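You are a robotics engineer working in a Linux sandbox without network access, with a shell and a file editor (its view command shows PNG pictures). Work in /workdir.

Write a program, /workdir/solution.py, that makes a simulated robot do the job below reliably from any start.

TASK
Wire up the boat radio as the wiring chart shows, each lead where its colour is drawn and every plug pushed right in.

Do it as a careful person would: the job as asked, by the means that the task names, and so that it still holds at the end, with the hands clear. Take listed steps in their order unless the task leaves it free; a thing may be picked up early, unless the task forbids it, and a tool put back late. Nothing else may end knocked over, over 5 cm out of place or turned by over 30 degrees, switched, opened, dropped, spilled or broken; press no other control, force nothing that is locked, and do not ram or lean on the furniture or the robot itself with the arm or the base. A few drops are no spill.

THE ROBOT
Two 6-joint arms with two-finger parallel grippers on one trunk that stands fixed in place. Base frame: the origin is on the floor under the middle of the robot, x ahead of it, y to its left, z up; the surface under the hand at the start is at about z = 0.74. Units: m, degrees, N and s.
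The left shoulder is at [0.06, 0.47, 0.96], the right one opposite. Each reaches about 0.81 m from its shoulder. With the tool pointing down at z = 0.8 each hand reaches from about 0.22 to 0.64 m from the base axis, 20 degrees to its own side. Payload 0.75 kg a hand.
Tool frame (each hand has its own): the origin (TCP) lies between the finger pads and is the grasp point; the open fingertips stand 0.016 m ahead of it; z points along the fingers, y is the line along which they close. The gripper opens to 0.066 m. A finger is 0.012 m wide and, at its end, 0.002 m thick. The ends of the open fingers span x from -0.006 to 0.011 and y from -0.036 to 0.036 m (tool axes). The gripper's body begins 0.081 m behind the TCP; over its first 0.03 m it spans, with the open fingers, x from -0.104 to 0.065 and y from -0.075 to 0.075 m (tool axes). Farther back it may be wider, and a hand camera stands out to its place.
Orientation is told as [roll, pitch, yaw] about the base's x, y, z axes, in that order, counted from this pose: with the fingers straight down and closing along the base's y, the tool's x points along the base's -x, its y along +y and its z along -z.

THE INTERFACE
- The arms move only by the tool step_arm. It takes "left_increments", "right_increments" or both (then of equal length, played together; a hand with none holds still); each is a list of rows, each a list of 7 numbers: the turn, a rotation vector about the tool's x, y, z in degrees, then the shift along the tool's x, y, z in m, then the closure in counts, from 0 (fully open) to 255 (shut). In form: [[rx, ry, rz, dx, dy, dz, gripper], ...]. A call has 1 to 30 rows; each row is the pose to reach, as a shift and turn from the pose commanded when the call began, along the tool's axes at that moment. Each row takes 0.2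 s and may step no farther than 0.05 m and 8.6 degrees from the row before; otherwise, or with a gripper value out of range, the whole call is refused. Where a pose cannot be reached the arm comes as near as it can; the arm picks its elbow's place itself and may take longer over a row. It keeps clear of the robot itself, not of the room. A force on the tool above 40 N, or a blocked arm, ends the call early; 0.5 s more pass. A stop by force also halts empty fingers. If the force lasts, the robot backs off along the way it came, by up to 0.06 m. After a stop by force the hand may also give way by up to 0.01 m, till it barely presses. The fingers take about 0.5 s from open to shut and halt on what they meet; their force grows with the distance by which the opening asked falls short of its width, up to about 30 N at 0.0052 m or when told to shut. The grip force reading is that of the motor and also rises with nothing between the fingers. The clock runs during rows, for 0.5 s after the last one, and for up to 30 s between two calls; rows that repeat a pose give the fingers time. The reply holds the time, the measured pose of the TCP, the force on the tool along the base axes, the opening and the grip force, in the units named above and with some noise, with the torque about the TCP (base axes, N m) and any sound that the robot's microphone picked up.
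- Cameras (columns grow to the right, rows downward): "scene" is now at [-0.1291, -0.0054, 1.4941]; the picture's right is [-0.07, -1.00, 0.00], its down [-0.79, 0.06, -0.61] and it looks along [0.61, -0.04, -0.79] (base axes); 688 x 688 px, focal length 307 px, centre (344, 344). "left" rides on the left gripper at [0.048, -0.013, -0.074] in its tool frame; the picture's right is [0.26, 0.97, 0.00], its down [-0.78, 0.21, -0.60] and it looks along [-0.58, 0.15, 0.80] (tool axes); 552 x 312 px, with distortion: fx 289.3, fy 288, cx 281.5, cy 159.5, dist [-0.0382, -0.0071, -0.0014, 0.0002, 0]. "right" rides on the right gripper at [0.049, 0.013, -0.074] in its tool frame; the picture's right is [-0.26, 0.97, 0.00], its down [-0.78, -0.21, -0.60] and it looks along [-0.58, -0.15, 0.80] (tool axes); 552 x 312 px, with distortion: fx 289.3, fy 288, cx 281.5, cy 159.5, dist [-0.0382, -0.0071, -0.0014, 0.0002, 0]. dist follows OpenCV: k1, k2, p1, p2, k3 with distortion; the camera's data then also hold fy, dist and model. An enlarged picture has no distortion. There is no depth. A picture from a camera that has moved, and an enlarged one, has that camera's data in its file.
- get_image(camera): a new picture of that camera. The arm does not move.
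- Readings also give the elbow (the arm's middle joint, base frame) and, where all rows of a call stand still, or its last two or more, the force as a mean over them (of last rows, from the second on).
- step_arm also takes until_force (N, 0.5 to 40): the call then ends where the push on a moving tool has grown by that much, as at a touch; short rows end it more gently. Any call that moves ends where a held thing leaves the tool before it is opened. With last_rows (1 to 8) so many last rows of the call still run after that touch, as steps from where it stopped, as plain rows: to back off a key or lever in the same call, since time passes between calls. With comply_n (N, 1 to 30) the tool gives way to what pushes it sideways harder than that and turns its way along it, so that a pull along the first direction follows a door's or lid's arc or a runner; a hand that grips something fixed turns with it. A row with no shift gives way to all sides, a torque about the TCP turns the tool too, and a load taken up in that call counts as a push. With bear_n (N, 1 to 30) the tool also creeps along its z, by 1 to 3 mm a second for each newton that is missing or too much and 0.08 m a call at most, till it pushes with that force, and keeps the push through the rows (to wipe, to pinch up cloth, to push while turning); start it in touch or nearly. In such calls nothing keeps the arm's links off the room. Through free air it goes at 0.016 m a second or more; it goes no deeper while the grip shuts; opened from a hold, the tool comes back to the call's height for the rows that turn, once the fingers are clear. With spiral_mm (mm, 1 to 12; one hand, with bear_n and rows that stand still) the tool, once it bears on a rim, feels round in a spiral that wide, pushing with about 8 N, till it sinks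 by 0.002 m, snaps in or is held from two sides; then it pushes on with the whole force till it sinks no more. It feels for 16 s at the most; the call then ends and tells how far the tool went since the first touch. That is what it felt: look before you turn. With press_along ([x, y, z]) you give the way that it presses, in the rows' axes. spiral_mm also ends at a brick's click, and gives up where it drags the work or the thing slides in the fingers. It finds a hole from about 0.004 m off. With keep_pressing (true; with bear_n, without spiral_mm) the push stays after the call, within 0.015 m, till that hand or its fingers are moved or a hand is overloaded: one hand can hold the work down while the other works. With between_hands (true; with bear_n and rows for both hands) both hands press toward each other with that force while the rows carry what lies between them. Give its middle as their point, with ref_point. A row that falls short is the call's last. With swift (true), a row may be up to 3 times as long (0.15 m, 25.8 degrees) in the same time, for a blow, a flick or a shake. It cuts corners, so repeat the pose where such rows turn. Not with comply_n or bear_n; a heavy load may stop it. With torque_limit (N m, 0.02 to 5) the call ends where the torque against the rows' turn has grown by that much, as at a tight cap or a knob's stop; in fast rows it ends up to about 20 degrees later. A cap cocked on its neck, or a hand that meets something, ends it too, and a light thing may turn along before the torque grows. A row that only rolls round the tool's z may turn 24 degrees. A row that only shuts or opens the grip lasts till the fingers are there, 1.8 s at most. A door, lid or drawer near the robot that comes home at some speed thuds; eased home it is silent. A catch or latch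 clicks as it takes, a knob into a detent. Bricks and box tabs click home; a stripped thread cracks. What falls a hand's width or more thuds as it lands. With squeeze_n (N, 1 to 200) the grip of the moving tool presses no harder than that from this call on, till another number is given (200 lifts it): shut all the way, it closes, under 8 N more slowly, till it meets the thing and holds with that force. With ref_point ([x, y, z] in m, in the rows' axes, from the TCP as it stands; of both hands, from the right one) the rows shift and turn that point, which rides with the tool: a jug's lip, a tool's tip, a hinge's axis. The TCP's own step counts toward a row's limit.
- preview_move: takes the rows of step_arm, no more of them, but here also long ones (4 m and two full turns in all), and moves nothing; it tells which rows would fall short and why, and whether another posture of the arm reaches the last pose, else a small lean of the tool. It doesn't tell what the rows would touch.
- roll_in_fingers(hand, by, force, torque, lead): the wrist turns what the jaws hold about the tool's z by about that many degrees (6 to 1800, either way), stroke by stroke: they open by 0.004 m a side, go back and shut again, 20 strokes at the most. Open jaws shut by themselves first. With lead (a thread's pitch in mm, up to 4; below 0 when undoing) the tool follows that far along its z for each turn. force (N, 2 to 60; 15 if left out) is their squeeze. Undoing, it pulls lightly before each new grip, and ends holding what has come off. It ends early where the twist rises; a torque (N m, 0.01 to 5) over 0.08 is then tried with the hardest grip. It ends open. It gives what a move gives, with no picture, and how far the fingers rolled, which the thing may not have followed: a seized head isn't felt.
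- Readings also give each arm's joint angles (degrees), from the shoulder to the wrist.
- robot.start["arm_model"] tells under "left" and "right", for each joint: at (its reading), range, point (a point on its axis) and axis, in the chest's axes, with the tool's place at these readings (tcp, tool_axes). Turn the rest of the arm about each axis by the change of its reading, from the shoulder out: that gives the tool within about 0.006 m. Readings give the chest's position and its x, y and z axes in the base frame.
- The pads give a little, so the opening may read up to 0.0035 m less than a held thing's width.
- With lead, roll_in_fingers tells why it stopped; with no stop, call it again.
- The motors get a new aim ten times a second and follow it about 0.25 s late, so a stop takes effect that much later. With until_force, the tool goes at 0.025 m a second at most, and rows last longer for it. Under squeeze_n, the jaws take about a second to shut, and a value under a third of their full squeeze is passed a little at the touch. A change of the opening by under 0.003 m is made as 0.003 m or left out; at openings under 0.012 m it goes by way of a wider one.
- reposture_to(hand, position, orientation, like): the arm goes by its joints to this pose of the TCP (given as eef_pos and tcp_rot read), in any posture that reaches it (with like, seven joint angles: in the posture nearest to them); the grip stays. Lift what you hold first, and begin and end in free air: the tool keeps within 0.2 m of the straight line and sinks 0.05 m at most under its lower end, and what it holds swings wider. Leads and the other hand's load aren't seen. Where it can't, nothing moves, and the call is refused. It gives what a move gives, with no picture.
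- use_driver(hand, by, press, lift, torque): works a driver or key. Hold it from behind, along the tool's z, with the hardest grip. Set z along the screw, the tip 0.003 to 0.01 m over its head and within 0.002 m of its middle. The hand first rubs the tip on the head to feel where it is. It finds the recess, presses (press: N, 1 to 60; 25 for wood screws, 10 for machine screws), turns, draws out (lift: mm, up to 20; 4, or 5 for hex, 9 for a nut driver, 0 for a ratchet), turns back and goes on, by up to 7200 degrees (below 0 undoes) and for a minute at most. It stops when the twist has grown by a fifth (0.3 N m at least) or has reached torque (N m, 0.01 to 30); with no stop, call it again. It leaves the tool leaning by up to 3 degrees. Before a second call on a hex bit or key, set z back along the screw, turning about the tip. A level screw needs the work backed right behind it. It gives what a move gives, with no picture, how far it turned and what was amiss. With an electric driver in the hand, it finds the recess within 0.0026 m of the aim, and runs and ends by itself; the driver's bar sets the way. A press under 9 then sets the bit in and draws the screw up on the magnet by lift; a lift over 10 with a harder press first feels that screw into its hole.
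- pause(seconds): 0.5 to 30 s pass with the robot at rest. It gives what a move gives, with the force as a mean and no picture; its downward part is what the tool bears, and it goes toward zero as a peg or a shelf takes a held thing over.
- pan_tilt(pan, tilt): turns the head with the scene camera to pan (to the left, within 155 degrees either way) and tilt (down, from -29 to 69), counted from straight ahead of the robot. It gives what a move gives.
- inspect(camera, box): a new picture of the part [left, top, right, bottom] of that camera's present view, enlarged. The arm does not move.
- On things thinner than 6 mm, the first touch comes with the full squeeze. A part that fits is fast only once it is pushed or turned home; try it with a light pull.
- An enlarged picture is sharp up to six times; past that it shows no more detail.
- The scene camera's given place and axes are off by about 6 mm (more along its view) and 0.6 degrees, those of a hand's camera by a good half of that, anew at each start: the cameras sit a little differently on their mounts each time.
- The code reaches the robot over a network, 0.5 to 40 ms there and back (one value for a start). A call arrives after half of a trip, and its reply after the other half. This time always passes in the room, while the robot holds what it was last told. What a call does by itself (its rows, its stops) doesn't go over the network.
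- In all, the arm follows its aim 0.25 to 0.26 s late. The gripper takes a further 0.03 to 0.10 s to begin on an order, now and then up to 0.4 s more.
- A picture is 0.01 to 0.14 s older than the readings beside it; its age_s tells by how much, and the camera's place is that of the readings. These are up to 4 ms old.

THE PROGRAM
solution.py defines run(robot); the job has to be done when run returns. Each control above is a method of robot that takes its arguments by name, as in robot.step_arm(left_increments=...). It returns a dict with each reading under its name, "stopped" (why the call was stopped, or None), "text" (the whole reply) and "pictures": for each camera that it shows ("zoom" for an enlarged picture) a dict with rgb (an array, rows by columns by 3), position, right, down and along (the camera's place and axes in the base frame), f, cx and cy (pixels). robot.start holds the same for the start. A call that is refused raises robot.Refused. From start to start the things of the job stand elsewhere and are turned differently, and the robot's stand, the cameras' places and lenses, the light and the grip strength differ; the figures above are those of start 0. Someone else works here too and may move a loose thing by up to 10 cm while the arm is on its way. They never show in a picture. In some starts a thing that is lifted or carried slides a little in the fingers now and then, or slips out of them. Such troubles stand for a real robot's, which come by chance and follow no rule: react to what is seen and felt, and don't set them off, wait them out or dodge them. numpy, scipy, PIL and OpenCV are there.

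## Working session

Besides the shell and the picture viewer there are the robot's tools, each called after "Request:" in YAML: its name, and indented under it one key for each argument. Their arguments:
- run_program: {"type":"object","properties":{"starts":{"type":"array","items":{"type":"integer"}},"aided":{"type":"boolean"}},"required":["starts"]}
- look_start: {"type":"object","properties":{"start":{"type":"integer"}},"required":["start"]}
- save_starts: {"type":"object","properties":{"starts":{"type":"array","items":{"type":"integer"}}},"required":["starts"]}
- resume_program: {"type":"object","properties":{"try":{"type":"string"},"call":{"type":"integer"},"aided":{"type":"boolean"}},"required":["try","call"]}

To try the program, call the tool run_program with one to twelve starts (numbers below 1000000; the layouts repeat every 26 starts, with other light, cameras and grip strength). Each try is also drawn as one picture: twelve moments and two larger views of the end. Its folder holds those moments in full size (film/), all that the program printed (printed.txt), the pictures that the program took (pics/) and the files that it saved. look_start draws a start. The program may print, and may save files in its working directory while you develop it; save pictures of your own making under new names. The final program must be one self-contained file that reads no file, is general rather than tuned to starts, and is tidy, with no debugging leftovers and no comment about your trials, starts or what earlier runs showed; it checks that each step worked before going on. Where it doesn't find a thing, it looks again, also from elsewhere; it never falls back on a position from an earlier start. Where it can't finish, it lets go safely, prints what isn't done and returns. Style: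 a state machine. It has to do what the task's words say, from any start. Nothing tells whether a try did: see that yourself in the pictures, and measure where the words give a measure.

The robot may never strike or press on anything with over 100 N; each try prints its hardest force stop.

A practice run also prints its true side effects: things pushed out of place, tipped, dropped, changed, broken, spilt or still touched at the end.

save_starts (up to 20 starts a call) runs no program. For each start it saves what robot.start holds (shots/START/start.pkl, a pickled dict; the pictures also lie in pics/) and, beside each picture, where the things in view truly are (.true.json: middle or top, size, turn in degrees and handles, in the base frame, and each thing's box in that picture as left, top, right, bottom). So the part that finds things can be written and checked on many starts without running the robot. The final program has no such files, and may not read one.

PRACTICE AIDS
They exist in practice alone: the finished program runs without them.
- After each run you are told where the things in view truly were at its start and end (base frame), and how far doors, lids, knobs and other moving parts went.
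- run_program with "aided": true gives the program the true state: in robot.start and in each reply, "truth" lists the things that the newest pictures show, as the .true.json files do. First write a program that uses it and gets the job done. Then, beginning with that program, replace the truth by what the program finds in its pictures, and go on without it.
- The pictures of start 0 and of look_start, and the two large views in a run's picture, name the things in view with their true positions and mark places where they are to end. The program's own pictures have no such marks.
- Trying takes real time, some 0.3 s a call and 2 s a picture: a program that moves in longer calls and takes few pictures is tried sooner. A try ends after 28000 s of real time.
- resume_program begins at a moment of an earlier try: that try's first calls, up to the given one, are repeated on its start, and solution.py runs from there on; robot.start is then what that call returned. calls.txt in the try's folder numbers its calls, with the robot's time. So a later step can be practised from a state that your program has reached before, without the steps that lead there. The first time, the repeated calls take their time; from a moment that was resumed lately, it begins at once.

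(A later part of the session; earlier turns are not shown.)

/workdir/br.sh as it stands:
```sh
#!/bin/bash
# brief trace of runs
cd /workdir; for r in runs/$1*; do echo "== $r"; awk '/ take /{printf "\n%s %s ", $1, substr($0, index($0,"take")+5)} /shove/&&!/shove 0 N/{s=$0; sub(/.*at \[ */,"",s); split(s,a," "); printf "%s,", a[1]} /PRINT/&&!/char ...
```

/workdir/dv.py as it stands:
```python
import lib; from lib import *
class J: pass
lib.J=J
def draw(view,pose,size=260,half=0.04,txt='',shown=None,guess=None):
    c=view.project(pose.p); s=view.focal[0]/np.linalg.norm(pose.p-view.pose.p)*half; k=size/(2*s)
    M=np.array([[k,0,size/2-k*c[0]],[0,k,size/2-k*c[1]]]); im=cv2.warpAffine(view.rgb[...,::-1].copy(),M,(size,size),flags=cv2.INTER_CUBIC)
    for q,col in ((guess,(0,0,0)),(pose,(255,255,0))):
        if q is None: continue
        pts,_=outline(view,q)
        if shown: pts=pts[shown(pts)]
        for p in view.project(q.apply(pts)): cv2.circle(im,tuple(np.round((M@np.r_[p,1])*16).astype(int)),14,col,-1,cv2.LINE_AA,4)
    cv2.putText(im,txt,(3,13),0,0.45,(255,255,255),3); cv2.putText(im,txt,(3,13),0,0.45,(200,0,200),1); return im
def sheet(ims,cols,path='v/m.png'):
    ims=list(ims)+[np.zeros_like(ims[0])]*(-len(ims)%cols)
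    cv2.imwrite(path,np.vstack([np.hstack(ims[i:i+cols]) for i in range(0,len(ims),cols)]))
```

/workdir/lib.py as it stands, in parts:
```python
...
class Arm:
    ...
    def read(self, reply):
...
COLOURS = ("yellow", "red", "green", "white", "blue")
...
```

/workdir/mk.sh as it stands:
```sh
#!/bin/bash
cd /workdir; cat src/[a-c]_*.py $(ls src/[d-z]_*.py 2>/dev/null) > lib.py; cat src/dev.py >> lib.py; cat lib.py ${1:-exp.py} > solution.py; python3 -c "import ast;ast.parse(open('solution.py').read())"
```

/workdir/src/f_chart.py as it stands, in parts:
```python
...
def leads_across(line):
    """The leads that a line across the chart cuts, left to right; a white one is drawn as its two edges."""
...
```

```bash
cd /workdir && cat src/e_table.py src/f_chart.py src/g_plan.py
```

```text
# ---------------------------------------------------------------- the leads on the table

COLOURS = ("yellow", "red", "green", "white", "blue")
PLUG_Z = TABLE_Z + PLUG_HALF[2]
CORD_LENGTH = 0.38
WOOD = np.array([170.0, 120.0, 70.0])
SWATCHES = (("yellow", (255, 208, 45)), ("yellow", (200, 150, 25)), ("yellow", (250, 220, 100)),
            ("red", (210, 50, 35)), ("red", (230, 85, 65)), ("green", (35, 148, 58)), ("green", (75, 150, 70)),
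            ("blue", (45, 105, 215)), ("blue", (70, 110, 175)), ("white", (255, 250, 250)), ("white", (195, 175, 150)),
            (None, WOOD), (None, (215, 160, 100)), (None, (110, 70, 30)), (None, (90, 70, 50)), (None, (45, 45, 50)))


def classify(rgb, wood):
    """For each colour the index in COLOURS, or -1 for anything else; wood is the table's colour there."""
    def traits(colour):
        return np.concatenate([chroma(colour), 0.16 * np.log(np.sum(colour, -1, keepdims=True) + 20.0)], -1)
    seen = traits(np.asarray(rgb, np.float32) * (WOOD / np.maximum(wood, 10)).astype(np.float32))
    nearest = np.argmin([((seen - traits(swatch)) ** 2).sum(-1) for _, swatch in SWATCHES], axis=0)
    return np.array([COLOURS.index(name) if name else -1 for name, _ in SWATCHES])[nearest]


def cord_between(a, b):
    """Points along the likely course of a cord between two plugs."""
    ends = [plug.apply([SLEEVE[:, 0].min(), 0, 0]) for plug in (a, b)]
    t = np.linspace(0, 1, 60)[:, None]
    for reach in np.arange(0.05, 0.26, 0.01):
        course = ((1 - t) ** 3 * ends[0] + 3 * (1 - t) ** 2 * t * (ends[0] - reach * a.R[:, 0])
                  + 3 * (1 - t) * t ** 2 * (ends[1] - reach * b.R[:, 0]) + t ** 3 * ends[1])
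        if np.linalg.norm(np.diff(course, axis=0), axis=1).sum() > CORD_LENGTH:
            break
    return np.vstack([a.p, course, b.p])


class Table:
    """What the scene camera shows of the leads: a map from above, the loose plugs and the filled sockets."""

    STEP = 0.001

    def __init__(self, views, panel, wiring, seats):
        self.views, self.frame, self.eye = views, panel.frame, views[0].pose.p
        first, last = panel.frame.local(panel.sockets[[0, -1]])[:, 1]
        self.corner = np.array([-0.008, first + 0.21])
        xs, ys = np.meshgrid(np.arange(self.corner[0], -0.32, -self.STEP),
                             np.arange(self.corner[1], last - 0.17, -self.STEP), indexing="ij")
        self.grid = self.frame.apply(np.stack([xs, ys, np.full_like(xs, PLUG_Z - SOCKET_Z)], -1))
        image, seen = mosaic(views, self.grid)
        self.wood = median_filter(np.median(image[20:260], axis=0), (81, 1), mode="nearest")
        self.labels = np.where(seen, classify(image, self.wood), -1)
        leads = cv2.morphologyEx((self.labels >= 0).astype(np.uint8), cv2.MORPH_OPEN, np.ones((3, 3)))
        self.room = cv2.distanceTransform(1 - leads, cv2.DIST_L2, 3) * self.STEP
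        self.gaps = {k: gap for k, seat in seats.items() if (gap := self.gap_at(seat, wiring[k])) is not None}
        self.loose = [(colour, plug) for colour in COLOURS
                      for plug in self.find_plugs(colour)[:2 - sum(wiring[k] == colour for k in self.gaps)]]

    def pixels(self, points):
        """Column and row of the map at which points of the room show."""
        flat = meet_plane(self.eye, np.asarray(points) - self.eye, PLUG_Z * UP, UP)
        return ((self.corner - self.frame.local(flat)[..., :2]) / self.STEP)[..., ::-1]

    def lookup(self, chart, points):
        u, v = np.moveaxis(np.round(self.pixels(points)).astype(int), -1, 0)
        return chart[np.clip(v, 0, chart.shape[0] - 1), np.clip(u, 0, chart.shape[1] - 1)]

    def best_view(self, point):
        return min(self.views, key=lambda view: np.abs(view.project(point) - np.array(view.rgb.shape[1::-1]) / 2).max())

    def silhouette(self, plug, corner, shape):
        mask = np.zeros(shape, np.uint8)
        for part in (BODY, SLEEVE, np.vstack([hoop(-0.025, 0.0025), hoop(-0.034, 0.0025)])):
            hull = cv2.convexHull(np.round((self.pixels(plug.apply(part)) - corner) * 8).astype(np.int32))
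            cv2.fillConvexPoly(mask, hull, 1, shift=3)
        return mask

    def find_plugs(self, colour):
        """The poses of the plugs of one colour that lie on the table, the surest first."""
        own = (self.labels == COLOURS.index(colour)).astype(np.float32)
        bare = (self.labels < 0).astype(np.float32)
        density = cv2.GaussianBlur(cv2.filter2D(own, -1, disc(9)), (0, 0), 2)
        peaks = np.argwhere((density == cv2.dilate(density, np.ones((15, 15)))) & (density > 0.45))
        own, bare = np.pad(own, 60), np.pad(bare, 60)
        found = []
        for v, u in sorted(peaks, key=lambda vu: -density[tuple(vu)])[:8]:
            guesses = []
            for yaw in range(0, 360, 12):
                inside = self.silhouette(Pose(self.grid[v, u], heading(yaw)), [u - 42, v - 42], (85, 85))
                around = cv2.dilate(inside, disc(5).astype(bool).astype(np.uint8)) - cv2.dilate(inside, np.ones((3, 3)))
                window = np.s_[v + 8:v + 113, u + 8:u + 113]
                score = (cv2.matchTemplate(own[window] - bare[window], np.float32(inside / inside.sum()), cv2.TM_CCORR)
                         - cv2.matchTemplate(own[window], np.float32(around / around.sum()), cv2.TM_CCORR))
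                _, best, _, (du, dv) = cv2.minMaxLoc(score)
                guesses.append((best, Pose(self.grid[v, u] - self.frame.R @ [dv - 10, du - 10, 0] * self.STEP, heading(yaw))))
            found.append(max(guesses, key=lambda guess: guess[0]))
        plugs = []
        for score, guess in sorted(found, key=lambda guess: -guess[0]):
            if score > 0.35 and all(np.linalg.norm(guess.p - other.p) > 0.015 for other in plugs):
                plug, share = fit_plug(self.best_view(guess.p), colour, guess, [0.002, 0.002, 0.0005, 2, 2, 6], 0.003)
                plug = plug if share > 0.5 else guess
                plugs.append(Pose([*plug.p[:2], PLUG_Z], heading(yaw_of(plug.R))))
        return plugs

    def gap_at(self, seat, colour):
        """How far a plug of this colour looks to be out of its seat at either end, or None if there is none."""
        view = self.best_view(seat.p)
        face = seat.apply([[[PLUG_HALF[0], y, z] for y in (-0.002, 0, 0.002)] for z in (-0.002, 0, 0.002)])
        wood = self.wood[int(self.pixels(seat.p)[0])]
        if np.mean(classify(view.sample(face)[0], wood) == COLOURS.index(colour)) < 0.75:
            return None
        plug, _ = fit_plug(view, colour, seat, [0.003, 0.0005, 0.0004, 8, 1.5, 1.5], 0.005)
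        home, out, seen = (view.project(pose.apply([[0.015, 0, 0.008], [-0.015, 0, 0]]))
                           for pose in (seat, seat.ahead(-0.001), plug))
        return max(0.001 * ((seen - home) * (out - home)).sum(1) / ((out - home) ** 2).sum(1), key=abs)

    def lying_on(self, colour):
        """The colours of the leads that cross over this one and so cut it in two on the map."""
        count, parts, stats, _ = cv2.connectedComponentsWithStats((self.labels == COLOURS.index(colour)).astype(np.uint8))
        beside = sum((cv2.distanceTransform((parts != k).astype(np.uint8), cv2.DIST_L2, 3) < 13).astype(int)
                     for k in range(1, count) if stats[k, cv2.CC_STAT_AREA] > 80)
        between = self.labels[np.broadcast_to(beside, self.labels.shape) > 1]
        return {name for k, name in enumerate(COLOURS) if name != colour and np.sum(between == k) > 25}

    def obstruction(self, plug, along):
        """The share of the fingers' places, at this spot along a plug, that other cords or plugs take up."""
        points = plug.apply([[along + x, side * y, z] for x in np.linspace(-0.012, 0.008, 11) for side in (-1, 1)
                             for y in (0.010, 0.013, 0.016, 0.019) for z in (-0.005, 0.002, 0.010)])
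        itself = cv2.dilate(self.silhouette(plug, [0, 0], self.room.shape), np.ones((5, 5)))
        return float(np.mean(self.lookup((self.room == 0) & (itself == 0), points)))

    def cover(self, colour, plug):
        """The share of a plug that other leads hide."""
        labels = self.labels[cv2.erode(self.silhouette(plug, [0, 0], self.room.shape), np.ones((3, 3))) > 0]
        return float(np.mean((labels >= 0) & (labels != COLOURS.index(colour)))) if labels.size else 0.0


# ---------------------------------------------------------------- the wiring chart

def ink_of(tint):
    """The colour of a stroke, given as shares of the paper's red, green and blue; None for black ink."""
    hue, saturation, _ = cv2.cvtColor(np.float32([[tint]]), cv2.COLOR_RGB2HSV)[0, 0]
    return min(HUES, key=lambda ink: abs(wrap(hue - HUES[ink][0]))) if saturation > 0.35 else None


def leads_across(line):
    """The leads that a line across the chart cuts, left to right; a white one is drawn as its two edges."""
    edges = np.flatnonzero(np.diff(np.r_[False, line.min(1) < 0.86, False])).reshape(-1, 2)
    strokes = [(a, b, ink_of(line[(a + b - 1) // 2])) for a, b in edges if b - a < len(line) / 25]
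    inked = [(a, b) for a, b, ink in strokes if ink]
    if not inked:
        return ()
    width = np.median([b - a for a, b in inked])
    leads, edge = [], None
    for a, b, ink in strokes:
        if ink:
            leads.append(ink)
        elif edge is not None and 0.5 * width < b - edge < 1.6 * width:
            leads.append("white")
            a = None
        edge = None if ink else a
    return tuple(leads)


def read_chart(view):
    """The colour drawn at each socket, left to right, or None if the picture does not show it surely."""
    image = view.rgb.astype(np.float32)
    size = image.shape[1] // 25 | 1
    paper = cv2.blur(cv2.morphologyEx(image, cv2.MORPH_CLOSE, np.ones((1, size))), (3, 3))
    is_paper = (paper.min(-1) > 0.6 * np.percentile(image.min(-1), 97)) & (paper.min(-1) > 0.65 * paper.max(-1))
    tints = cv2.blur(np.where(is_paper[..., None], image / np.maximum(paper, 1), 1).astype(np.float32), (1, 3))
    votes = Counter()
    for slope in (-0.12, -0.06, 0.0, 0.06, 0.12):
        level = cv2.warpAffine(tints, np.float32([[1, 0, 0], [slope, 1, -slope * image.shape[1] / 2]]),
                               image.shape[1::-1], borderValue=(1, 1, 1))
        votes.update(leads for leads in map(leads_across, level[::2]) if sorted(leads) == sorted(COLOURS * 2))
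    for leads, count in votes.most_common(1):
        if count >= 8 and count > 0.8 * sum(votes.values()):
            return leads
    return None


# ---------------------------------------------------------------- what to do next

PLUGGING_LEANS = (30, 25, 35, 20)           # of the fingers from the vertical, toward the pin
DEVICE_TOP = TABLE_Z + 0.128
HAND_POINTS = np.array([[x, side * y, z] for side in (-1, 1) for x, y, z in (
    (-0.104, 0.028, -0.09), (-0.104, 0.0, -0.09), (-0.104, 0.028, -0.14), (-0.104, 0.0, -0.14), (-0.05, 0.028, -0.095),
    (-0.022, 0.075, -0.065), (0.022, 0.075, -0.065), (-0.022, 0.075, -0.1), (0.065, 0.025, -0.07),
    (-0.016, 0.042, -0.04), (0.022, 0.042, -0.04), (-0.002, 0.018, 0.016), (0.011, 0.018, 0.016))])


def grip_on_plug(lean, backward=False):
    """The tool's pose in the plug's frame, the fingers' lowest corner a little above the plug's underside."""
    axes = hand_axes(180 if backward else 0, lean)
    corner = axes @ [0.011, 0, 0.016]
    return Pose([-corner[0] - 0.005 * (-1 if backward else 1), 0, -0.0065 - corner[2]], axes)


def hover_over(tool):
    """From here the hand's camera sees the plug that the tool will take, beyond the fingertips."""
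    return tool.ahead(0.0, 0, -0.036)


@dataclass
class Move:
    """One plug to be taken by one arm with one grip, and put into a socket or else down on a spot."""
    cost: float
    colour: str
    plug: Pose
    arm: Arm
    grip: Pose
    socket: int = None
    spot: Pose = None
    landing: float = 0.0
    in_socket: bool = False


class Planner:
    """Chooses the next move so that cords are not laid over plugs that have yet to be taken."""

    def __init__(self, arms, panel, wiring):
        self.arms, self.panel, self.wiring = arms, panel, wiring
        self.failures, self.relays = [], Counter()

    def seat(self, socket):
        """The pose of a plug that is right in."""
        return Pose(self.panel.sockets[socket], self.panel.frame.R).ahead(-PLUG_HALF[0])

    def is_clear(self, tool):
        """Whether the hand keeps off the table, the devices, the aerial on the last one and the wall."""
        x, y, z = (self.panel.frame.local(tool.apply(HAND_POINTS)) + SOCKET_Z * UP).T
        first, last = self.panel.frame.local(self.panel.sockets[[0, -1]])[:, 1]
        front = np.where(z > SOCKET_Z + 0.02, -0.014, -0.003)
        in_row = (x > front) & (z < DEVICE_TOP) & (y < first + 0.06) & (y > last - 0.045)
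        at_aerial = (x > 0.024) & (np.abs(y - last) < 0.025)
        return not (in_row | at_aerial | (y > first + 0.25) | (z < TABLE_Z)).any()

    def strain(self, arm, tool):
        """How awkward a tool pose is; infinite if it is out of reach or not clear."""
        postures = arm.postures(tool) if self.is_clear(tool) else []
        return min(map(arm.awkwardness, postures), default=np.inf) + max(0.0, arm.stretch(tool) - 0.95) * 30

    def strain_to_take(self, arm, tool):
        first = self.strain(arm, tool)
        return first if np.isinf(first) else (first + self.strain(arm, hover_over(tool))) / 2

    def way_in(self, arm, socket, grip):
        """The least strain for putting a plug held so into a socket, and the plug's roll for it."""
        if (self.panel.sockets[socket][1] + 0.05 * arm.sign) * arm.sign < 0:
            return np.inf, 0
        return min((self.strain(arm, self.seat(socket).rolled(roll).ahead(0.001) @ grip) + abs(roll) / 25, roll)
                   for roll in range(-30, 31, 6))

    def sockets_of(self, colour):
        return [k for k in range(SOCKETS) if self.wiring[k] == colour]

    def other_end(self, table, colour, plug):
        ends = [self.seat(k) for k in self.sockets_of(colour) if k in table.gaps]
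        ends += [other for name, other in table.loose if name == colour and other is not plug]
        return ends[0] if ends else None

    @staticmethod
    def buried(table, colour, a, b):
        """For each loose plug of the other leads, how surely a cord between two plugs would come to lie on it."""
        course = cord_between(a, b or a.ahead(-0.1))[:, :2]
        return np.array([0.0 if name == colour else
                         np.clip((0.04 - np.linalg.norm(course - loose.p[:2], axis=1).min()) / 0.025, 0, 1)
                         for name, loose in table.loose])

    def dragging(self, table, colour, plug, goal):
        """The cost of pulling the lead's other plug along; infinite if that one is plugged in."""
        other = self.other_end(table, colour, plug)
        excess = 0.0 if other is None else np.linalg.norm(other.p - goal.p) - (CORD_LENGTH - 0.03)
        if excess <= 0:
            return 0.0
        return np.inf if other.p[2] > PLUG_Z + 0.02 else excess * 8

    def access(self, table, colour, plug):
        """The cost of getting the fingers round a plug, and where along it they best come down."""
        taken = {along: table.obstruction(plug, along) for along in (0.0, -0.008, 0.008, -0.016, 0.016, -0.024, 0.024)
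                 if self.panel.frame.local(plug.apply([along, 0, 0]))[0] < -0.02}
        landing = min(taken, key=lambda along: taken[along] + abs(along) * 2.5, default=0.0)
        cost = 8 * taken.get(0.0, 0.0) + 12 * taken.get(landing, 0.0) + 12 * table.cover(colour, plug)
        return cost, landing

    def setbacks(self, move):
        """A cost for each earlier failure of much the same move."""
        return sum(1.0 + 2.0 * (np.allclose(old.grip.R, move.grip.R) and old.arm is move.arm) for old in self.failures
                   if old.colour == move.colour and np.linalg.norm(old.plug.p - move.plug.p) < 0.02)

    def tangling(self, table, colour, plug, socket):
        """The cost of the cord's course once a plug is in a socket, and how surely it buries each loose plug."""
        other, (left, right) = self.other_end(table, colour, plug), self.sockets_of(colour)
        buried = self.buried(table, colour, self.seat(socket), other)
        if left in table.gaps or right in table.gaps or other is None:
            return 7 * buried.sum(), buried
        at_last = self.buried(table, colour, self.seat(left), self.seat(right))
        crossed = (plug.p[1] > other.p[1]) != (socket == left)
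        span = np.linalg.norm(self.seat(left).p - self.seat(right).p)
        return 0.5 + 5 * buried.sum() + 4 * at_last.sum() + crossed * (0.8 + 6 * span), np.maximum(buried, at_last)

    def choose(self, table):
        """The best next move, or None if there is none."""
        open_sockets = [k for k in range(SOCKETS) if k not in table.gaps]
        ways_in = {(arm, k, lean): self.way_in(arm, k, grip_on_plug(lean))[0] + abs(lean - 30) / 25
                   for arm in self.arms.values() for k in open_sockets for lean in PLUGGING_LEANS}
        unfinished = {colour for colour, _ in table.loose}
        pinned = {colour: 2.0 * len(table.lying_on(colour) & unfinished) for colour in unfinished}
        moves, stuck, in_the_way = [], [], np.zeros(len(table.loose))
        for colour, plug in table.loose:
            access, landing = self.access(table, colour, plug)
            count = len(moves)
            for (arm, k, lean), strain in ways_in.items():
                if self.wiring[k] == colour and np.isfinite(strain):
                    grip = grip_on_plug(lean)
                    strain += self.strain_to_take(arm, plug @ grip) + self.dragging(table, colour, plug, self.seat(k))
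                    if np.isfinite(strain):
                        tangling, buried = self.tangling(table, colour, plug, k)
                        in_the_way = np.maximum(in_the_way, buried * (access < 2))
                        travel = np.linalg.norm(self.seat(k).p - plug.p)
                        moves.append(Move(access + pinned[colour] + strain + travel + tangling, colour, plug, arm, grip,
                                          socket=k, landing=landing))
                        moves[-1].cost += self.setbacks(moves[-1])
            stuck.append(len(moves) == count)
        stuck_leads = {colour for colour in unfinished if all(move.colour != colour for move in moves)}
        for (colour, plug), no_way, blocking in zip(table.loose, stuck, in_the_way):
            base = 1.0 if colour in stuck_leads else 2.5 if no_way or blocking > 0.3 else 6.0
            base += pinned[colour] + 1.5 * max(0, self.relays[colour] - 1)
            if base < min((move.cost for move in moves), default=np.inf):
                moves += self.relay(table, colour, plug, ways_in, base)
        return min(moves, key=lambda move: move.cost, default=None)

    def spots(self, table, colour, plug):
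        """Places on the table for a plug to wait at, turned as its cord will turn it; with costs, the cheapest first."""
        waiting = {name for name, _ in table.loose} - {colour}
        courses = [cord_between(*map(self.seat, self.sockets_of(name)))[:, :2] for name in waiting]
        other = self.other_end(table, colour, plug) or plug
        sockets = [self.seat(k).p for k in self.sockets_of(colour) if k not in table.gaps] or [plug.p]
        socket = max(sockets, key=lambda place: place[1] * np.sign(plug.p[1] - other.p[1]))
        bend = other.apply([-0.15, 0, 0])
        first, last = self.panel.frame.local(self.panel.sockets[[0, -1]])[:, 1]
        found = []
        for x, y in itertools.product(np.arange(-0.22, -0.07, 0.02), np.arange(last - 0.08, first + 0.12, 0.025)):
            place = self.panel.frame.apply([x, y, PLUG_Z - SOCKET_Z])
            away = (place - bend)[:2]
            spot = Pose(place, heading(0.85 * np.degrees(np.arctan2(away[1], away[0]))))
            room = table.lookup(table.room, spot.apply([[-0.015, 0, 0], [0, 0, 0], [0.015, 0, 0], [0.03, 0, 0]])).min()
            nearest_cord = min((np.linalg.norm(course - place[:2], axis=1).min() for course in courses), default=1.0)
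            found.append((2 * np.clip((0.045 - nearest_cord) / 0.03, 0, 1) + 5 * np.clip((0.035 - room) / 0.03, 0, 1)
                          + 3 * np.clip((0.14 - np.linalg.norm(away)) / 0.08, 0, 1) + 20 * max(0.0, -0.18 - x)
                          + np.linalg.norm(place - plug.p) + 3 * np.linalg.norm(place - socket)
                          + self.dragging(table, colour, plug, spot), spot))
        return sorted(found, key=lambda pair: pair[0])

    def way_down(self, arm, spot, grip):
        """The least strain for laying a plug held so on a spot, and the plug's pose for it."""
        poses = [(abs(yaw) / 70, Pose(spot.p, heading(yaw) @ spot.R)) for yaw in (0, -30, 30, -60, 60)]
        return min(((cost + self.strain(arm, pose @ grip), pose) for cost, pose in poses), key=lambda pair: pair[0])

    def relay(self, table, colour, plug, ways_in, base):
        """The best move that puts a plug down where an arm can take it into a socket (a list of one or none)."""
        access, landing = self.access(table, colour, plug)
        grips = ([(grip_on_plug(lean), abs(lean - 20) / 40) for lean in (40, 30, 20, 10, 0)]
                 + [(grip_on_plug(lean, True), 0.8) for lean in (25, 10, 0)])
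        takes = [Move(self.strain_to_take(arm, plug @ grip) + extra, colour, plug, arm, grip, landing=landing)
                 for arm in self.arms.values() for grip, extra in grips]
        for take in takes:
            take.cost += self.setbacks(take)
        takes = sorted((take for take in takes if np.isfinite(take.cost)), key=lambda take: take.cost)
        onward = {}
        for (arm, k, lean), strain in ways_in.items():
            if self.wiring[k] == colour and strain < onward.get((arm, lean), np.inf):
                onward[arm, lean] = strain
        best, best_cost = [], 14.0 + sum(take.cost for take in takes[:1])
        for cost, spot in self.spots(table, colour, plug) if takes else []:
            if cost + takes[0].cost > best_cost:
                break
            cost += 3 * (np.linalg.norm(spot.p - plug.p) < 0.05)
            cost += 4 * self.buried(table, colour, spot, self.other_end(table, colour, plug)).sum()
            cost += min((self.strain_to_take(arm, spot @ grip_on_plug(lean)) + strain
                         for (arm, lean), strain in onward.items() if cost + strain < best_cost), default=np.inf)
            for take in takes:
                if cost + take.cost < best_cost:
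                    strain, laid = self.way_down(take.arm, spot, take.grip)
                    if cost + take.cost + strain < best_cost:
                        best_cost = cost + take.cost + strain
                        best = [replace(take, cost=base + access + 0.4 * best_cost, spot=laid)]
        return best

    def reseat(self, socket, gap):
        """The move that takes hold of a plug in its socket to push it home, or None."""
        plug = self.seat(socket).ahead(-max(gap, 0.0))
        moves = [Move(self.strain_to_take(arm, plug @ grip_on_plug(lean)) + abs(lean - 30) / 25 - arm.sign * plug.p[1],
                      self.wiring[socket], plug, arm, grip_on_plug(lean), socket=socket, in_socket=True)
                 for arm in self.arms.values() for lean in (10, 15, 20, 25, 30, 35, 40, 45)]
        return min((move for move in moves if np.isfinite(move.cost)), key=lambda move: move.cost, default=None)
```

```bash
cd /workdir && cat src/dev.py && cat maps.py t13.py t8.py && nproc && free -g
```

```text
# ---------------------------------------------------------------- dev harness
import pickle, time, traceback, os, io, hashlib, zlib, copy
np.set_printoptions(precision=4, suppress=True, linewidth=200)
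BLOBS = '/workdir/blobs'


class Spy:
    def __init__(s, robot):
        s.robot, s.start, s.Refused = robot, robot.start, robot.Refused
        s.log = []; s.truth = robot.start.get('truth'); s.t = 0; s.notes = []; s.base = 0; s.lines = []; s.job = None; s.state = ''
    def __getattr__(s, name):
        if name.startswith('__'): raise AttributeError(name)
        def call(**k):
            r = getattr(s.robot, name)(**k)
            if r.get('truth'): s.truth = r['truth']
            s.t = r.get('time_s', s.t)
            keep = {a: b for a, b in r.items() if a not in ('pictures', 'truth')}
            s.log.append((name, k, keep))
            if r.get('stopped'): s.say('STOP', r['stopped'])
            if 'sound' in r and r['sound']: s.say('SOUND', r['sound'])
            return r
        return call
    @property
    def n(s): return s.base + len(s.log)
    def say(s, *a):
        with open('trace.txt', 'a') as f: f.write('%4d %6.1f %s\n' % (s.n, s.t, ' '.join(map(str, a))))
    def plugs(s, col): return [t for t in (s.truth or []) if t['name'] == col + ' radio plug']
    def save(s): dump((s.log, s.notes), 'log.pkl')


class _P(pickle.Pickler):
    def persistent_id(s, o):
        if isinstance(o, Spy): return ('robot',)
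        if isinstance(o, type) and globals().get(o.__name__) is o and o.__module__ == __name__: return ('class', o.__name__)
        if isinstance(o, np.ndarray) and o.nbytes > 100000:
            key = hashlib.md5(o.tobytes()).hexdigest() + str(o.shape[0])
            path = f'{BLOBS}/{key}.npy'
            if not os.path.exists(path):
                os.makedirs(BLOBS, exist_ok=True); np.save(path, o)
            return ('blob', key)
        return None

def dump(o, path):
    with open(path, 'wb') as f: _P(f, protocol=4).dump(o)

def load(path, robot=None):
    class U(pickle.Unpickler):
        def persistent_load(s, pid):
            return robot if pid[0] == 'robot' else np.load(f'{BLOBS}/{pid[1]}.npy') if pid[0] == 'blob' else globals()[pid[1]]
    with open(path, 'rb') as f: return U(f).load()

def true_pose(t):
    return Pose(t['centre'], heading(t['yaw'] + 90))

def mm(v): return (np.asarray(v) * 1000).round(1)

def show(m):
    return (f"{m.cost:.1f} {m.colour} {m.plug.p[:2].round(3)} yaw{yaw_of(m.plug.R):.0f} {m.arm.side} lean{np.degrees(np.arccos(-m.grip.R[2,2])):.0f}{'B' if m.grip.R[1,1]<0 else ''} land{m.landing} -> "
            + (f"S{m.socket}{' RESEAT' * m.in_socket}" if m.socket is not None else f"{m.spot.p[:2].round(2)} yaw{yaw_of(m.spot.R):.0f}"))

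def slim(job):
    j = copy.copy(job); j.__dict__.pop('step', None)
    return j

def dev_run(robot, resume=None, stop_after=None):
    global fit_plug, print
    spy = Spy(robot); plain_fit = fit_plug; plain_print = print
    def fit(view, colour, guess, doubt, reach, shown=None):
        plug, share = plain_fit(view, colour, guess, doubt, reach, shown)
        if hasattr(view, 'tool'):
            job = spy.job; ts = spy.plugs(job.move.colour)
            t = min(ts, key=lambda t: np.linalg.norm(np.array(t['centre']) - plug.p)) if ts else None
            spy.notes.append(dict(kind='fit', state=spy.state, n=spy.n, view=copy.copy(view), guess=guess, doubt=doubt, reach=reach, plug=plug, share=share, truth=t,
                                  colour=job.move.colour, hold=job.hold, side=job.move.arm.side, socket=job.move.socket, width=job.move.arm.width))
            d = guess.inverse() @ plug
            spy.say('  fit share %.2f moved' % share, mm(d.p), turn_of(d.R).round(1), 'w %.1f' % (job.move.arm.width * 1000), *(['vs truth', mm(plug.p - t['centre']), round(wrap(yaw_of(plug.R) - t['yaw'] - 90), 1), round(90 + np.degrees(np.arcsin(plug.R[2, 0])) - t['tilt'], 1)] if t else []))
        return plug, share
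    fit_plug = fit
    def print(*a): spy.say('PRINT', *a); plain_print(*a) if not str(a[0]).startswith('the chart') else None
    plain_shove = Job.shove
    def shove(job, *a, **k):
        r = plain_shove(job, *a, **k); arm = job.move.arm
        spy.say('  shove %.0f N' % a[1][1], 'at', mm(job.target.local((arm.tool @ job.hold).apply([PIN_TIP, 0, 0])) - [0.015, 0, 0]), 'F', arm.force.round(0), 'w %.1f' % (arm.width * 1000))
        return r
    Job.shove = shove
    plain_locate = Panel.locate
    def locate(panel, view, reach):
        before = view.pose; r = plain_locate(panel, view, reach); job = spy.job
        if job.target is not None: spy.say('  locate', len(r[0]), 'shift', mm(job.target.local((before @ view.pose.inverse() @ job.target).p)))
        return r
    Panel.locate = locate
    if resume:
        spy.base = resume[1]; job = load('/workdir/%s/ck_%d.pkl' % resume, spy)
    else: job = Job(spy)
    spy.job = job; count = [0]
    def step(state):
        spy.state = job.first_state = state.__name__
        if spy.state in ('survey', 'choose', 'line_up', 'enter', 'recover', 'report'): dump(slim(job), 'ck_%d.pkl' % spy.n)
        spy.say(spy.state, show(job.move) if spy.state == 'take' else '')
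        t0 = time.process_time()
        nxt = state()
        if spy.state == 'choose' and time.process_time() - t0 > 6: spy.say('  SLOW choose %.1f' % (time.process_time() - t0))
        if spy.state == 'calibrate': spy.say('  frame', mm(job.panel.frame.p), round(yaw_of(job.panel.frame.R), 2), mm(job.panel.sockets[[0, 4, 9]]).tolist())
        if spy.state == 'survey':
            spy.say('  gaps', ' '.join('%d:%.1f' % (k, g * 1000) for k, g in job.table.gaps.items()), 'loose', ''.join(c[0] for c, _ in job.table.loose), 'cpu %.1f' % (time.process_time() - t0))
            if spy.truth: spy.say('  true', ' '.join('%s%.0f%s' % (t['name'][0], 505 - t['centre'][0] * 1000, '' if abs(t['tilt'] - 90) < 2 and abs(t['yaw'] + 90) < 2 else '(%.0f,%.0f)' % (t['yaw'] + 90, t['tilt'] - 90)) for t in sorted(spy.truth, key=lambda t: -t['centre'][1]) if t['name'].endswith('plug') and t['centre'][2] > 0.77))
            spy.notes.append(dict(kind='survey', n=spy.n, truth=spy.truth, views=job.table.views))
            count[0] += 1
            if stop_after and count[0] > stop_after: dump(slim(job), 'ck_%d.pkl' % spy.n); return None
        return nxt
    job.step = step
    try: job.run()
    except Exception: spy.say(traceback.format_exc()); raise
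    finally: spy.save()
from dv import *
import sys,glob
r=glob.glob('runs/'+sys.argv[1]+'*')[0]; log,notes=load(r+'/log.pkl')
step=float(sys.argv[2]) if len(sys.argv)>2 else 0.002
xs,ys=np.meshgrid(np.arange(0.55,0.2,-step),np.arange(0.48,-0.58,-step),indexing='ij'); grid=np.stack([xs,ys,np.full_like(xs,0.748)],-1)
takes={int(l.split()[0]):l.split('take')[1].strip() for l in open(r+'/trace.txt') if ' take ' in l}
ims=[]; last=None; want=[int(a) for a in sys.argv[3:]]
for n in notes:
    if n['kind']=='survey' and (not want or n['n'] in want):
        im=mosaic(n['views'],grid)[0][...,::-1].copy()
        if not want and last is not None and (np.abs(im.astype(int)-last).max(-1)>50).sum()<30: continue
        last=im.copy(); txt=f"{n['n']} "+takes.get(n['n'],'')
        cv2.putText(im,txt,(3,im.shape[0]-4),0,0.4,(0,0,0),3); cv2.putText(im,txt,(3,im.shape[0]-4),0,0.4,(255,255,255),1); ims.append(im)
sheet(ims,max(1,int(1600/ims[0].shape[1])))
from ev import *
for r in runs(sys.argv[1:]):
    G,job=gauge(r); log,notes=load(r+'/log.pkl'); print(r); W=job.wiring
    for n in [n for n in notes if n['kind']=='survey'][::2]:
        T=Table(n['views'],job.panel,W,{k:job.planner.seat(k) for k in range(10)}); t=time.time(); m=job.planner.choose(T)
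        print(n['n'],' '.join('%d:%.1f'%(k,g*1000) for k,g in T.gaps.items()),{c[0]:''.join(x[0] for x in T.lying_on(c)) for c in COLOURS if T.lying_on(c)},show(m) if m else None,'%.1fs'%(time.time()-t))
from dv import *
import glob, json
def pic(path):
    d=json.load(open(path[:-3]+'json')); d['rgb']=cv2.imread(path)[...,::-1]; return View(d)
vs=[pic(f'runs/010_start{s}/pics/013_zoom.png') for s in (1,3,7)]
for st in (0,2,4,5):
    j=load(f'v/job{st}.pkl'); vs+=j.C if isinstance(j.C,list) else [j.C]
import lib
class C2(Counter):
    def most_common(s,n): print(dict(s)); return Counter.most_common(s,n)
lib.Counter=C2
for v in vs:
    t=time.time(); print(v.rgb.shape, read_chart(v), time.time()-t)
2
               total        used        free      shared  buff/cache   available
Mem:               3           0           3           0           0           3
Swap:              0           0           0
```

```bash
cd /workdir && python3 - <<'E'
import re
p='src/f_chart.py'; s=open(p).read()
s=s.replace('def leads_across(line):','def leads_across(line, darkness):')
s=s.replace('line.min(1) < 0.86','line.min(1) < darkness')
s=s.replace('''        votes.update(leads for leads in map(leads_across, level[::2]) if sorted(leads) == sorted(COLOURS * 2))
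''','''        readings = (leads_across(line, darkness) for line in level[::2] for darkness in (0.72, 0.8, 0.87))
        votes.update(leads for leads in readings if sorted(leads) == sorted(COLOURS * 2))
''')
open(p,'w').write(s)
E
./mk.sh && python3 t8.py; ls runs/020_start0/pics | head -20
```

```text
{('yellow', 'yellow', 'red', 'red', 'green', 'white', 'blue', 'green', 'white', 'blue'): 135}
(688, 688, 3) ('yellow', 'yellow', 'red', 'red', 'green', 'white', 'blue', 'green', 'white', 'blue') 0.5496740341186523
{('yellow', 'yellow', 'red', 'red', 'green', 'white', 'blue', 'green', 'white', 'blue'): 28, ('yellow', 'yellow', 'red', 'red', 'green', 'white', 'white', 'blue', 'green', 'blue'): 1}
(688, 688, 3) ('yellow', 'yellow', 'red', 'red', 'green', 'white', 'blue', 'green', 'white', 'blue') 0.5784051418304443
{('yellow', 'yellow', 'red', 'red', 'green', 'white', 'blue', 'green', 'white', 'blue'): 159}
(688, 688, 3) ('yellow', 'yellow', 'red', 'red', 'green', 'white', 'blue', 'green', 'white', 'blue') 0.5495944023132324
{('yellow', 'yellow', 'red', 'red', 'green', 'white', 'blue', 'green', 'white', 'blue'): 36, ('yellow', 'yellow', 'red', 'red', 'white', 'green', 'white', 'blue', 'green', 'blue'): 1}
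(688, 688, 3) ('yellow', 'yellow', 'red', 'red', 'green', 'white', 'blue', 'green', 'white', 'blue') 0.5771288871765137
{('yellow', 'yellow', 'red', 'red', 'green', 'white', 'blue', 'green', 'white', 'blue'): 68}
(688, 688, 3) ('yellow', 'yellow', 'red', 'red', 'green', 'white', 'blue', 'green', 'white', 'blue') 0.5232560634613037
{('yellow', 'yellow', 'red', 'red', 'green', 'white', 'blue', 'green', 'white', 'blue'): 110}
(688, 688, 3) ('yellow', 'yellow', 'red', 'red', 'green', 'white', 'blue', 'green', 'white', 'blue') 0.5331122875213623
{('yellow', 'yellow', 'red', 'red', 'green', 'white', 'blue', 'green', 'white', 'blue'): 152, ('yellow', 'yellow', 'red', 'red', 'green', 'white', 'blue', 'white', 'green', 'blue'): 1}
(688, 688, 3) ('yellow', 'yellow', 'red', 'red', 'green', 'white', 'blue', 'green', 'white', 'blue') 0.542839765548706
000_left.json
000_left.png
000_right.json
000_right.png
000_scene.json
000_scene.png
002_left.json
002_left.png
005_right.json
005_right.png
007_scene.json
007_scene.png
008_zoom.json
008_zoom.png
009_zoom.json
009_zoom.png
010_zoom.json
010_zoom.png
011_zoom.json
011_zoom.png
```

Request:
run_program:
  starts: [1,3]
  aided: true

```text
start 1: the program ran to its end; ended at 901 s after 580 calls; force stops 5, the hardest at 49 N; side effects: none; picture: runs/021_start1/film.png
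truly, at the start (base frame, m): yellow radio lead middle [0.3, -0.035, 0.744]; yellow radio plug middle [0.418, -0.021, 0.748], turned -107.0 degrees; yellow radio plug middle [0.391, -0.113, 0.748], turned -106.0 degrees; red radio lead middle [0.284, 0.052, 0.743]; red radio plug middle [0.402, 0.032, 0.748], turned -123.0 degrees; red radio plug middle [0.35, -0.048, 0.748], turned -123.0 degrees; green radio lead middle [0.352, 0.154, 0.743]; green radio plug middle [0.435, 0.241, 0.748], turned -67.0 degrees; green radio plug middle [0.472, 0.152, 0.748], turned -67.0 degrees; white radio lead middle [0.247, -0.364, 0.743]; white radio plug middle [0.356, -0.314, 0.748], turned -89.0 degrees; white radio plug middle [0.358, -0.41, 0.748], turned -89.0 degrees; blue radio lead middle [0.331, -0.152, 0.743]; blue radio plug middle [0.453, -0.164, 0.748], turned -121.0 degrees; blue radio plug middle [0.403, -0.246, 0.748], turned -121.0 degrees
truly, at the end (base frame, m): yellow radio lead middle [0.47, 0.159, 0.781]; yellow radio plug middle [0.504, 0.293, 0.78], turned -85.0 degrees; yellow radio plug middle [0.503, 0.188, 0.78], turned -84.0 degrees; red radio lead middle [0.449, 0.016, 0.783]; red radio plug middle [0.505, 0.12, 0.78], turned -90.0 degrees; red radio plug middle [0.505, 0.028, 0.779], turned -90.0 degrees; green radio lead middle [0.425, -0.021, 0.777]; green radio plug middle [0.504, -0.022, 0.78], turned -96.0 degrees; green radio plug middle [0.32, -0.058, 0.748], turned 141.0 degrees; white radio lead middle [0.416, -0.21, 0.758]; white radio plug middle [0.504, -0.076, 0.779], turned -90.0 degrees; white radio plug middle [0.504, -0.325, 0.78], turned -91.0 degrees; blue radio lead middle [0.432, -0.277, 0.758]; blue radio plug middle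 [0.505, -0.128, 0.78], turned -90.0 degrees; blue radio plug middle [0.505, -0.42, 0.78], turned -91.0 degrees
line_up: the yellow plug sits badly in the fingers
enter: the right arm was stopped: stopped in row 18 (right hand): the arm was blocked; the commanded pose is now the measured one
enter: the pin does not find socket 8
lay_down: the right arm was stopped: stopped in row 9 (right hand): the force on the tool passed its limit at 42 N (the readings are from after the stop); the commanded pose is now the measured one
line_up: the right arm was stopped: stopped in row 29 (right hand): the force on the tool passed its limit at 40 N (the readings are from after the stop); the commanded pose is now the measured one
lay_down: the right arm was stopped: stopped in row 7 (right hand): the force on the tool passed its limit at 40 N (the readings are from after the stop); the commanded pose is now the measured one
survey: the right arm was stopped: stopped in row 4 (right hand): the force on the tool passed its limit at 49 N (the readings are from after the stop); the commanded pose is now the measured one
survey: the right arm was stopped: stopped in row 4 (right hand): the force on the tool passed its limit at 49 N (the readings are from after the stop); the commanded pose is now the measured one

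start 3: the program ran to its end; ended at 619 s after 417 calls; force stops 1, the hardest at 40 N; side effects: none; picture: runs/021_start3/film.png
truly, at the start (base frame, m): yellow radio lead middle [0.353, -0.145, 0.743]; yellow radio plug middle [0.47, -0.118, 0.748], turned -100.0 degrees; yellow radio plug middle [0.452, -0.213, 0.748], turned -101.0 degrees; red radio lead middle [0.285, 0.147, 0.743]; red radio plug middle [0.397, 0.189, 0.748], turned -92.0 degrees; red radio plug middle [0.392, 0.093, 0.748], turned -93.0 degrees; green radio lead middle [0.273, 0.188, 0.744]; green radio plug middle [0.382, 0.236, 0.748], turned -89.0 degrees; green radio plug middle [0.384, 0.14, 0.748], turned -91.0 degrees; white radio lead middle [0.346, -0.371, 0.743]; white radio plug middle [0.465, -0.385, 0.748], turned -120.0 degrees; white radio plug middle [0.417, -0.468, 0.748], turned -120.0 degrees; blue radio lead middle [0.286, -0.209, 0.744]; blue radio plug middle [0.394, -0.157, 0.748], turned -87.0 degrees; blue radio plug middle [0.396, -0.254, 0.748], turned -87.0 degrees
truly, at the end (base frame, m): yellow radio lead middle [0.404, 0.212, 0.763]; yellow radio plug middle [0.504, 0.19, 0.78], turned 90.0 degrees; yellow radio plug middle [0.504, 0.294, 0.78], turned 92.0 degrees; red radio lead middle [0.397, 0.075, 0.76]; red radio plug middle [0.505, 0.12, 0.78], turned -90.0 degrees; red radio plug middle [0.505, 0.028, 0.78], turned -90.0 degrees; green radio lead middle [0.407, 0.02, 0.748]; green radio plug middle [0.504, -0.023, 0.779], turned -93.0 degrees; green radio plug middle [0.481, -0.044, 0.748], turned -106.0 degrees; white radio lead middle [0.346, -0.371, 0.743]; white radio plug middle [0.465, -0.385, 0.748],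 turned -120.0 degrees; white radio plug middle [0.417, -0.468, 0.748], turned -120.0 degrees; blue radio lead middle [0.322, -0.407, 0.747]; blue radio plug middle [0.361, -0.5, 0.749], turned -163.0 degrees; blue radio plug middle [0.43, -0.425, 0.748], turned -92.0 degrees
take: the green plug is not in the fingers (they are 0.0000 m apart)
take: the green plug is not in the fingers (they are 0.0000 m apart)
take: the right arm was stopped: stopped in row 5 (right hand): the force on the tool passed its limit at 40 N (the readings are from after the stop); the commanded pose is now the measured one
take: the green plug is not in the fingers (they are 0.0000 m apart)
take: the blue plug is not in the fingers (they are 0.0000 m apart)
take: the blue plug is not in the fingers (they are 0.0000 m apart)
take: the white plug is not in the fingers (they are 0.0000 m apart)
take: row 2 steps farther than a row can; nothing moved
take: the white plug is not in the fingers (they are 0.0000 m apart)
```

```bash
cd /workdir && ./br.sh 021 && python3 maps.py 021_start1
```

```text
== runs/021_start1

42 2.9 yellow [ 0.422 -0.018] yaw-16 left lean20 -> [0.42 0.18] yaw47 
60 2.8 yellow [ 0.398 -0.108] yaw-39 left lean30 land-0.016 -> S1 7.3,9.6,11.1,15.2,
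91 1.8 red [ 0.353 -0.045] yaw-32 left lean30 -> S3 6.2,10.1,10.3,
120 2.2 white [ 0.364 -0.407] yaw2 right lean35 -> S8 6.,10.2,12.4,16.,
152 2.4 yellow [0.424 0.188] yaw-36 left lean25 land-0.016 -> S0 !!line_up: the yellow plug sits badly in the fingers
174 0.9 yellow [0.423 0.162] yaw-58 left lean25 -> S0 5.6,9.9,11.9,14.8,
205 2.4 green [0.437 0.244] yaw23 left lean35 -> S4 6.3,8.7,11.7,12.,
232 2.3 green [0.476 0.146] yaw46 left lean40 -> [0.32 0.15] yaw56 
253 2.5 red [0.411 0.037] yaw-52 left lean25 land-0.008 -> S2 6.9,9.9,11.1,14.5,
285 2.6 white [ 0.382 -0.274] yaw33 right lean35 -> S5 -0.5,4.4,8.4,9.6,9.8,
322 0.6 blue [ 0.458 -0.161] yaw-32 right lean30 -> S6 6.1,10.6,11.5,12.6,13.3,
351 2.8 green [0.306 0.144] yaw117 left lean10B -> [0.3 0.05] yaw108 
370 3.0 blue [ 0.408 -0.244] yaw-28 right lean30 land0.016 -> S9 6.9,10.1,11.4,14.3, T: y0 y0 r0 r0 g0 w1(-2,1) b0 w1(1,-2) b0
401 3.9 green [0.3 0.067] yaw150 left lean25B -> [0.3 0.15] yaw92 
421 0.5 green [0.303 0.15 ] yaw92 right lean30 -> S7 -14.1, STOP(the arm was blocked; the commanded pose is now t)-25.9, STOP(the arm was blocked; the commanded pose is now t) !!enter: the right arm was stopped: stopped in row 18 (right hand): the T: y1(5,0) y1(5,0) r0 r0 g1(-5,0) w1(0,3) b0 w1 b0
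463 0.5 green [0.335 0.108] yaw36 right lean30 -> S7 1.3,1.4,1.6, STOP(the arm was blocked; the commanded pose is now t)-2.5, STOP(the arm was blocked; the commanded pose is now t)-3.5,1.7, STOP(the arm was blocked; the commanded pose is now t)-3.1, !!enter: the pin does not find socket 8 STOP(the force on the tool passed its limit at 42 N () !!lay_down: the right arm was stopped: stopped in row 9 (right hand): th T: y2(6,0) y2(6,0) r0 r0(0,2) g1(-6,0) w1(0,3) b0 w1 b0
536 -0.3 yellow [0.504 0.299] yaw0 left lean30 -> S0 RESEAT 9.7,11.5,15.2, T: y1(5,0) y2(5,0) r0 r0(0,2) g1(-6,0) w1(0,3) b0 w1 b0
556 1.0 green [ 0.328 -0.135] yaw166 right lean30 -> S7 STOP(the force on the tool passed its limit at 40 N () !!line_up: the right arm was stopped: stopped in row 29 (right hand): th STOP(the force on the tool passed its limit at 40 N () !!lay_down: the right arm was stopped: stopped in row 7 (right hand): th STOP(the force on the tool passed its limit at 49 N () !!survey: the right arm was stopped: stopped in row 4 (right hand): the STOP(the force on the tool passed its limit at 49 N () !!survey: the right arm was stopped: stopped in row 4 (right hand): the T: y1(5,0) y2(6,0) r0 r0(0,2) g1(-6,-1) w1(0,3) b0 w1 b0
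 gaps 0:0.8 1:1.6 2:0.5 3:0.9 4:1.2 5:1.6 6:0.2 8:-1.5 9:-1.0 loose g cpu 1.2
 y1(5,0) y2(6,0) r0 r0(0,2) g1(-6,-1) w1(0,3) b0 w1 b0
== runs/021_start3

43 2.7 blue [ 0.398 -0.25 ] yaw3 right lean20 -> [ 0.44 -0.42] yaw-45 
62 3.0 green [0.379 0.144] yaw2 left lean20 -> [ 0.34 -0.02] yaw-56 
80 2.6 red [0.392 0.193] yaw-1 left lean30 -> S2 6.,8.7,10.8,14.4,
109 0.1 red [0.389 0.095] yaw10 left lean30 -> S3 8.1,9.9,10.8,11.2,
136 3.2 blue [ 0.399 -0.162] yaw37 right lean20 -> [ 0.36 -0.5 ] yaw-67 
154 2.1 yellow [ 0.452 -0.208] yaw-9 right lean20 -> [0.29 0.13] yaw82 
172 2.6 yellow [0.288 0.122] yaw78 left lean30 -> S0 0.7,5.2,8.4,11.2,15.3, T: y0(180,0) r0 r0
209 1.6 yellow [ 0.352 -0.007] yaw-75 left lean30 -> S1 5.1,8.9,10.6,14.6, T: y0(180,0) y0(180,0) r0 r0
239 1.2 green [0.377 0.237] yaw21 left lean35 -> S4 1.8,1.8,6.8,10.8,13.1,14.3, T: y1(182,0) y1(180,1) r0 r0 g0
285 0.9 green [ 0.438 -0.013] yaw57 right lean30 land0.016 -> S7 !!take: the green plug is not in the fingers (they are 0.0000 m apart) T: y1(182,0) y1(180,1) r0 r0 g1(0,3)
300 0.2 green [ 0.475 -0.046] yaw-14 right lean30 -> S7 !!take: the green plug is not in the fingers (they are 0.0000 m apart) T: y1(182,0) y1(180,1) r0 r0 g1(-3,3)
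313 1.4 green [ 0.475 -0.046] yaw-14 right lean25 -> S7 STOP(the force on the tool passed its limit at 40 N () !!take: the right arm was stopped: stopped in row 5 (right hand): the fo
325 2.4 green [ 0.475 -0.046] yaw-14 right lean35 -> S7 !!take: the green plug is not in the fingers (they are 0.0000 m apart)
340 2.9 blue [ 0.434 -0.422] yaw-1 right lean35 -> S6 !!take: the blue plug is not in the fingers (they are 0.0000 m apart)
357 4.1 blue [ 0.366 -0.499] yaw-72 right lean30 -> S9 !!take: the blue plug is not in the fingers (they are 0.0000 m apart)
374 4.2 white [ 0.421 -0.466] yaw-30 right lean30 -> S8 !!take: the white plug is not in the fingers (they are 0.0000 m apart)
391 4.8 blue [ 0.434 -0.422] yaw-2 right lean30 -> S6 !!take: row 2 steps farther than a row can; nothing moved
399 4.9 white [ 0.468 -0.382] yaw-31 right lean20 -> [ 0.42 -0.1 ] yaw57 !!take: the white plug is not in the fingers (they are 0.0000 m apart)
 gaps 0:0.4 1:0.6 2:-0.5 3:0.4 4:1.4 loose gwwbb cpu 1.1
 y1(182,0) y1(180,1) r0 r0 g1(-3,3)
```

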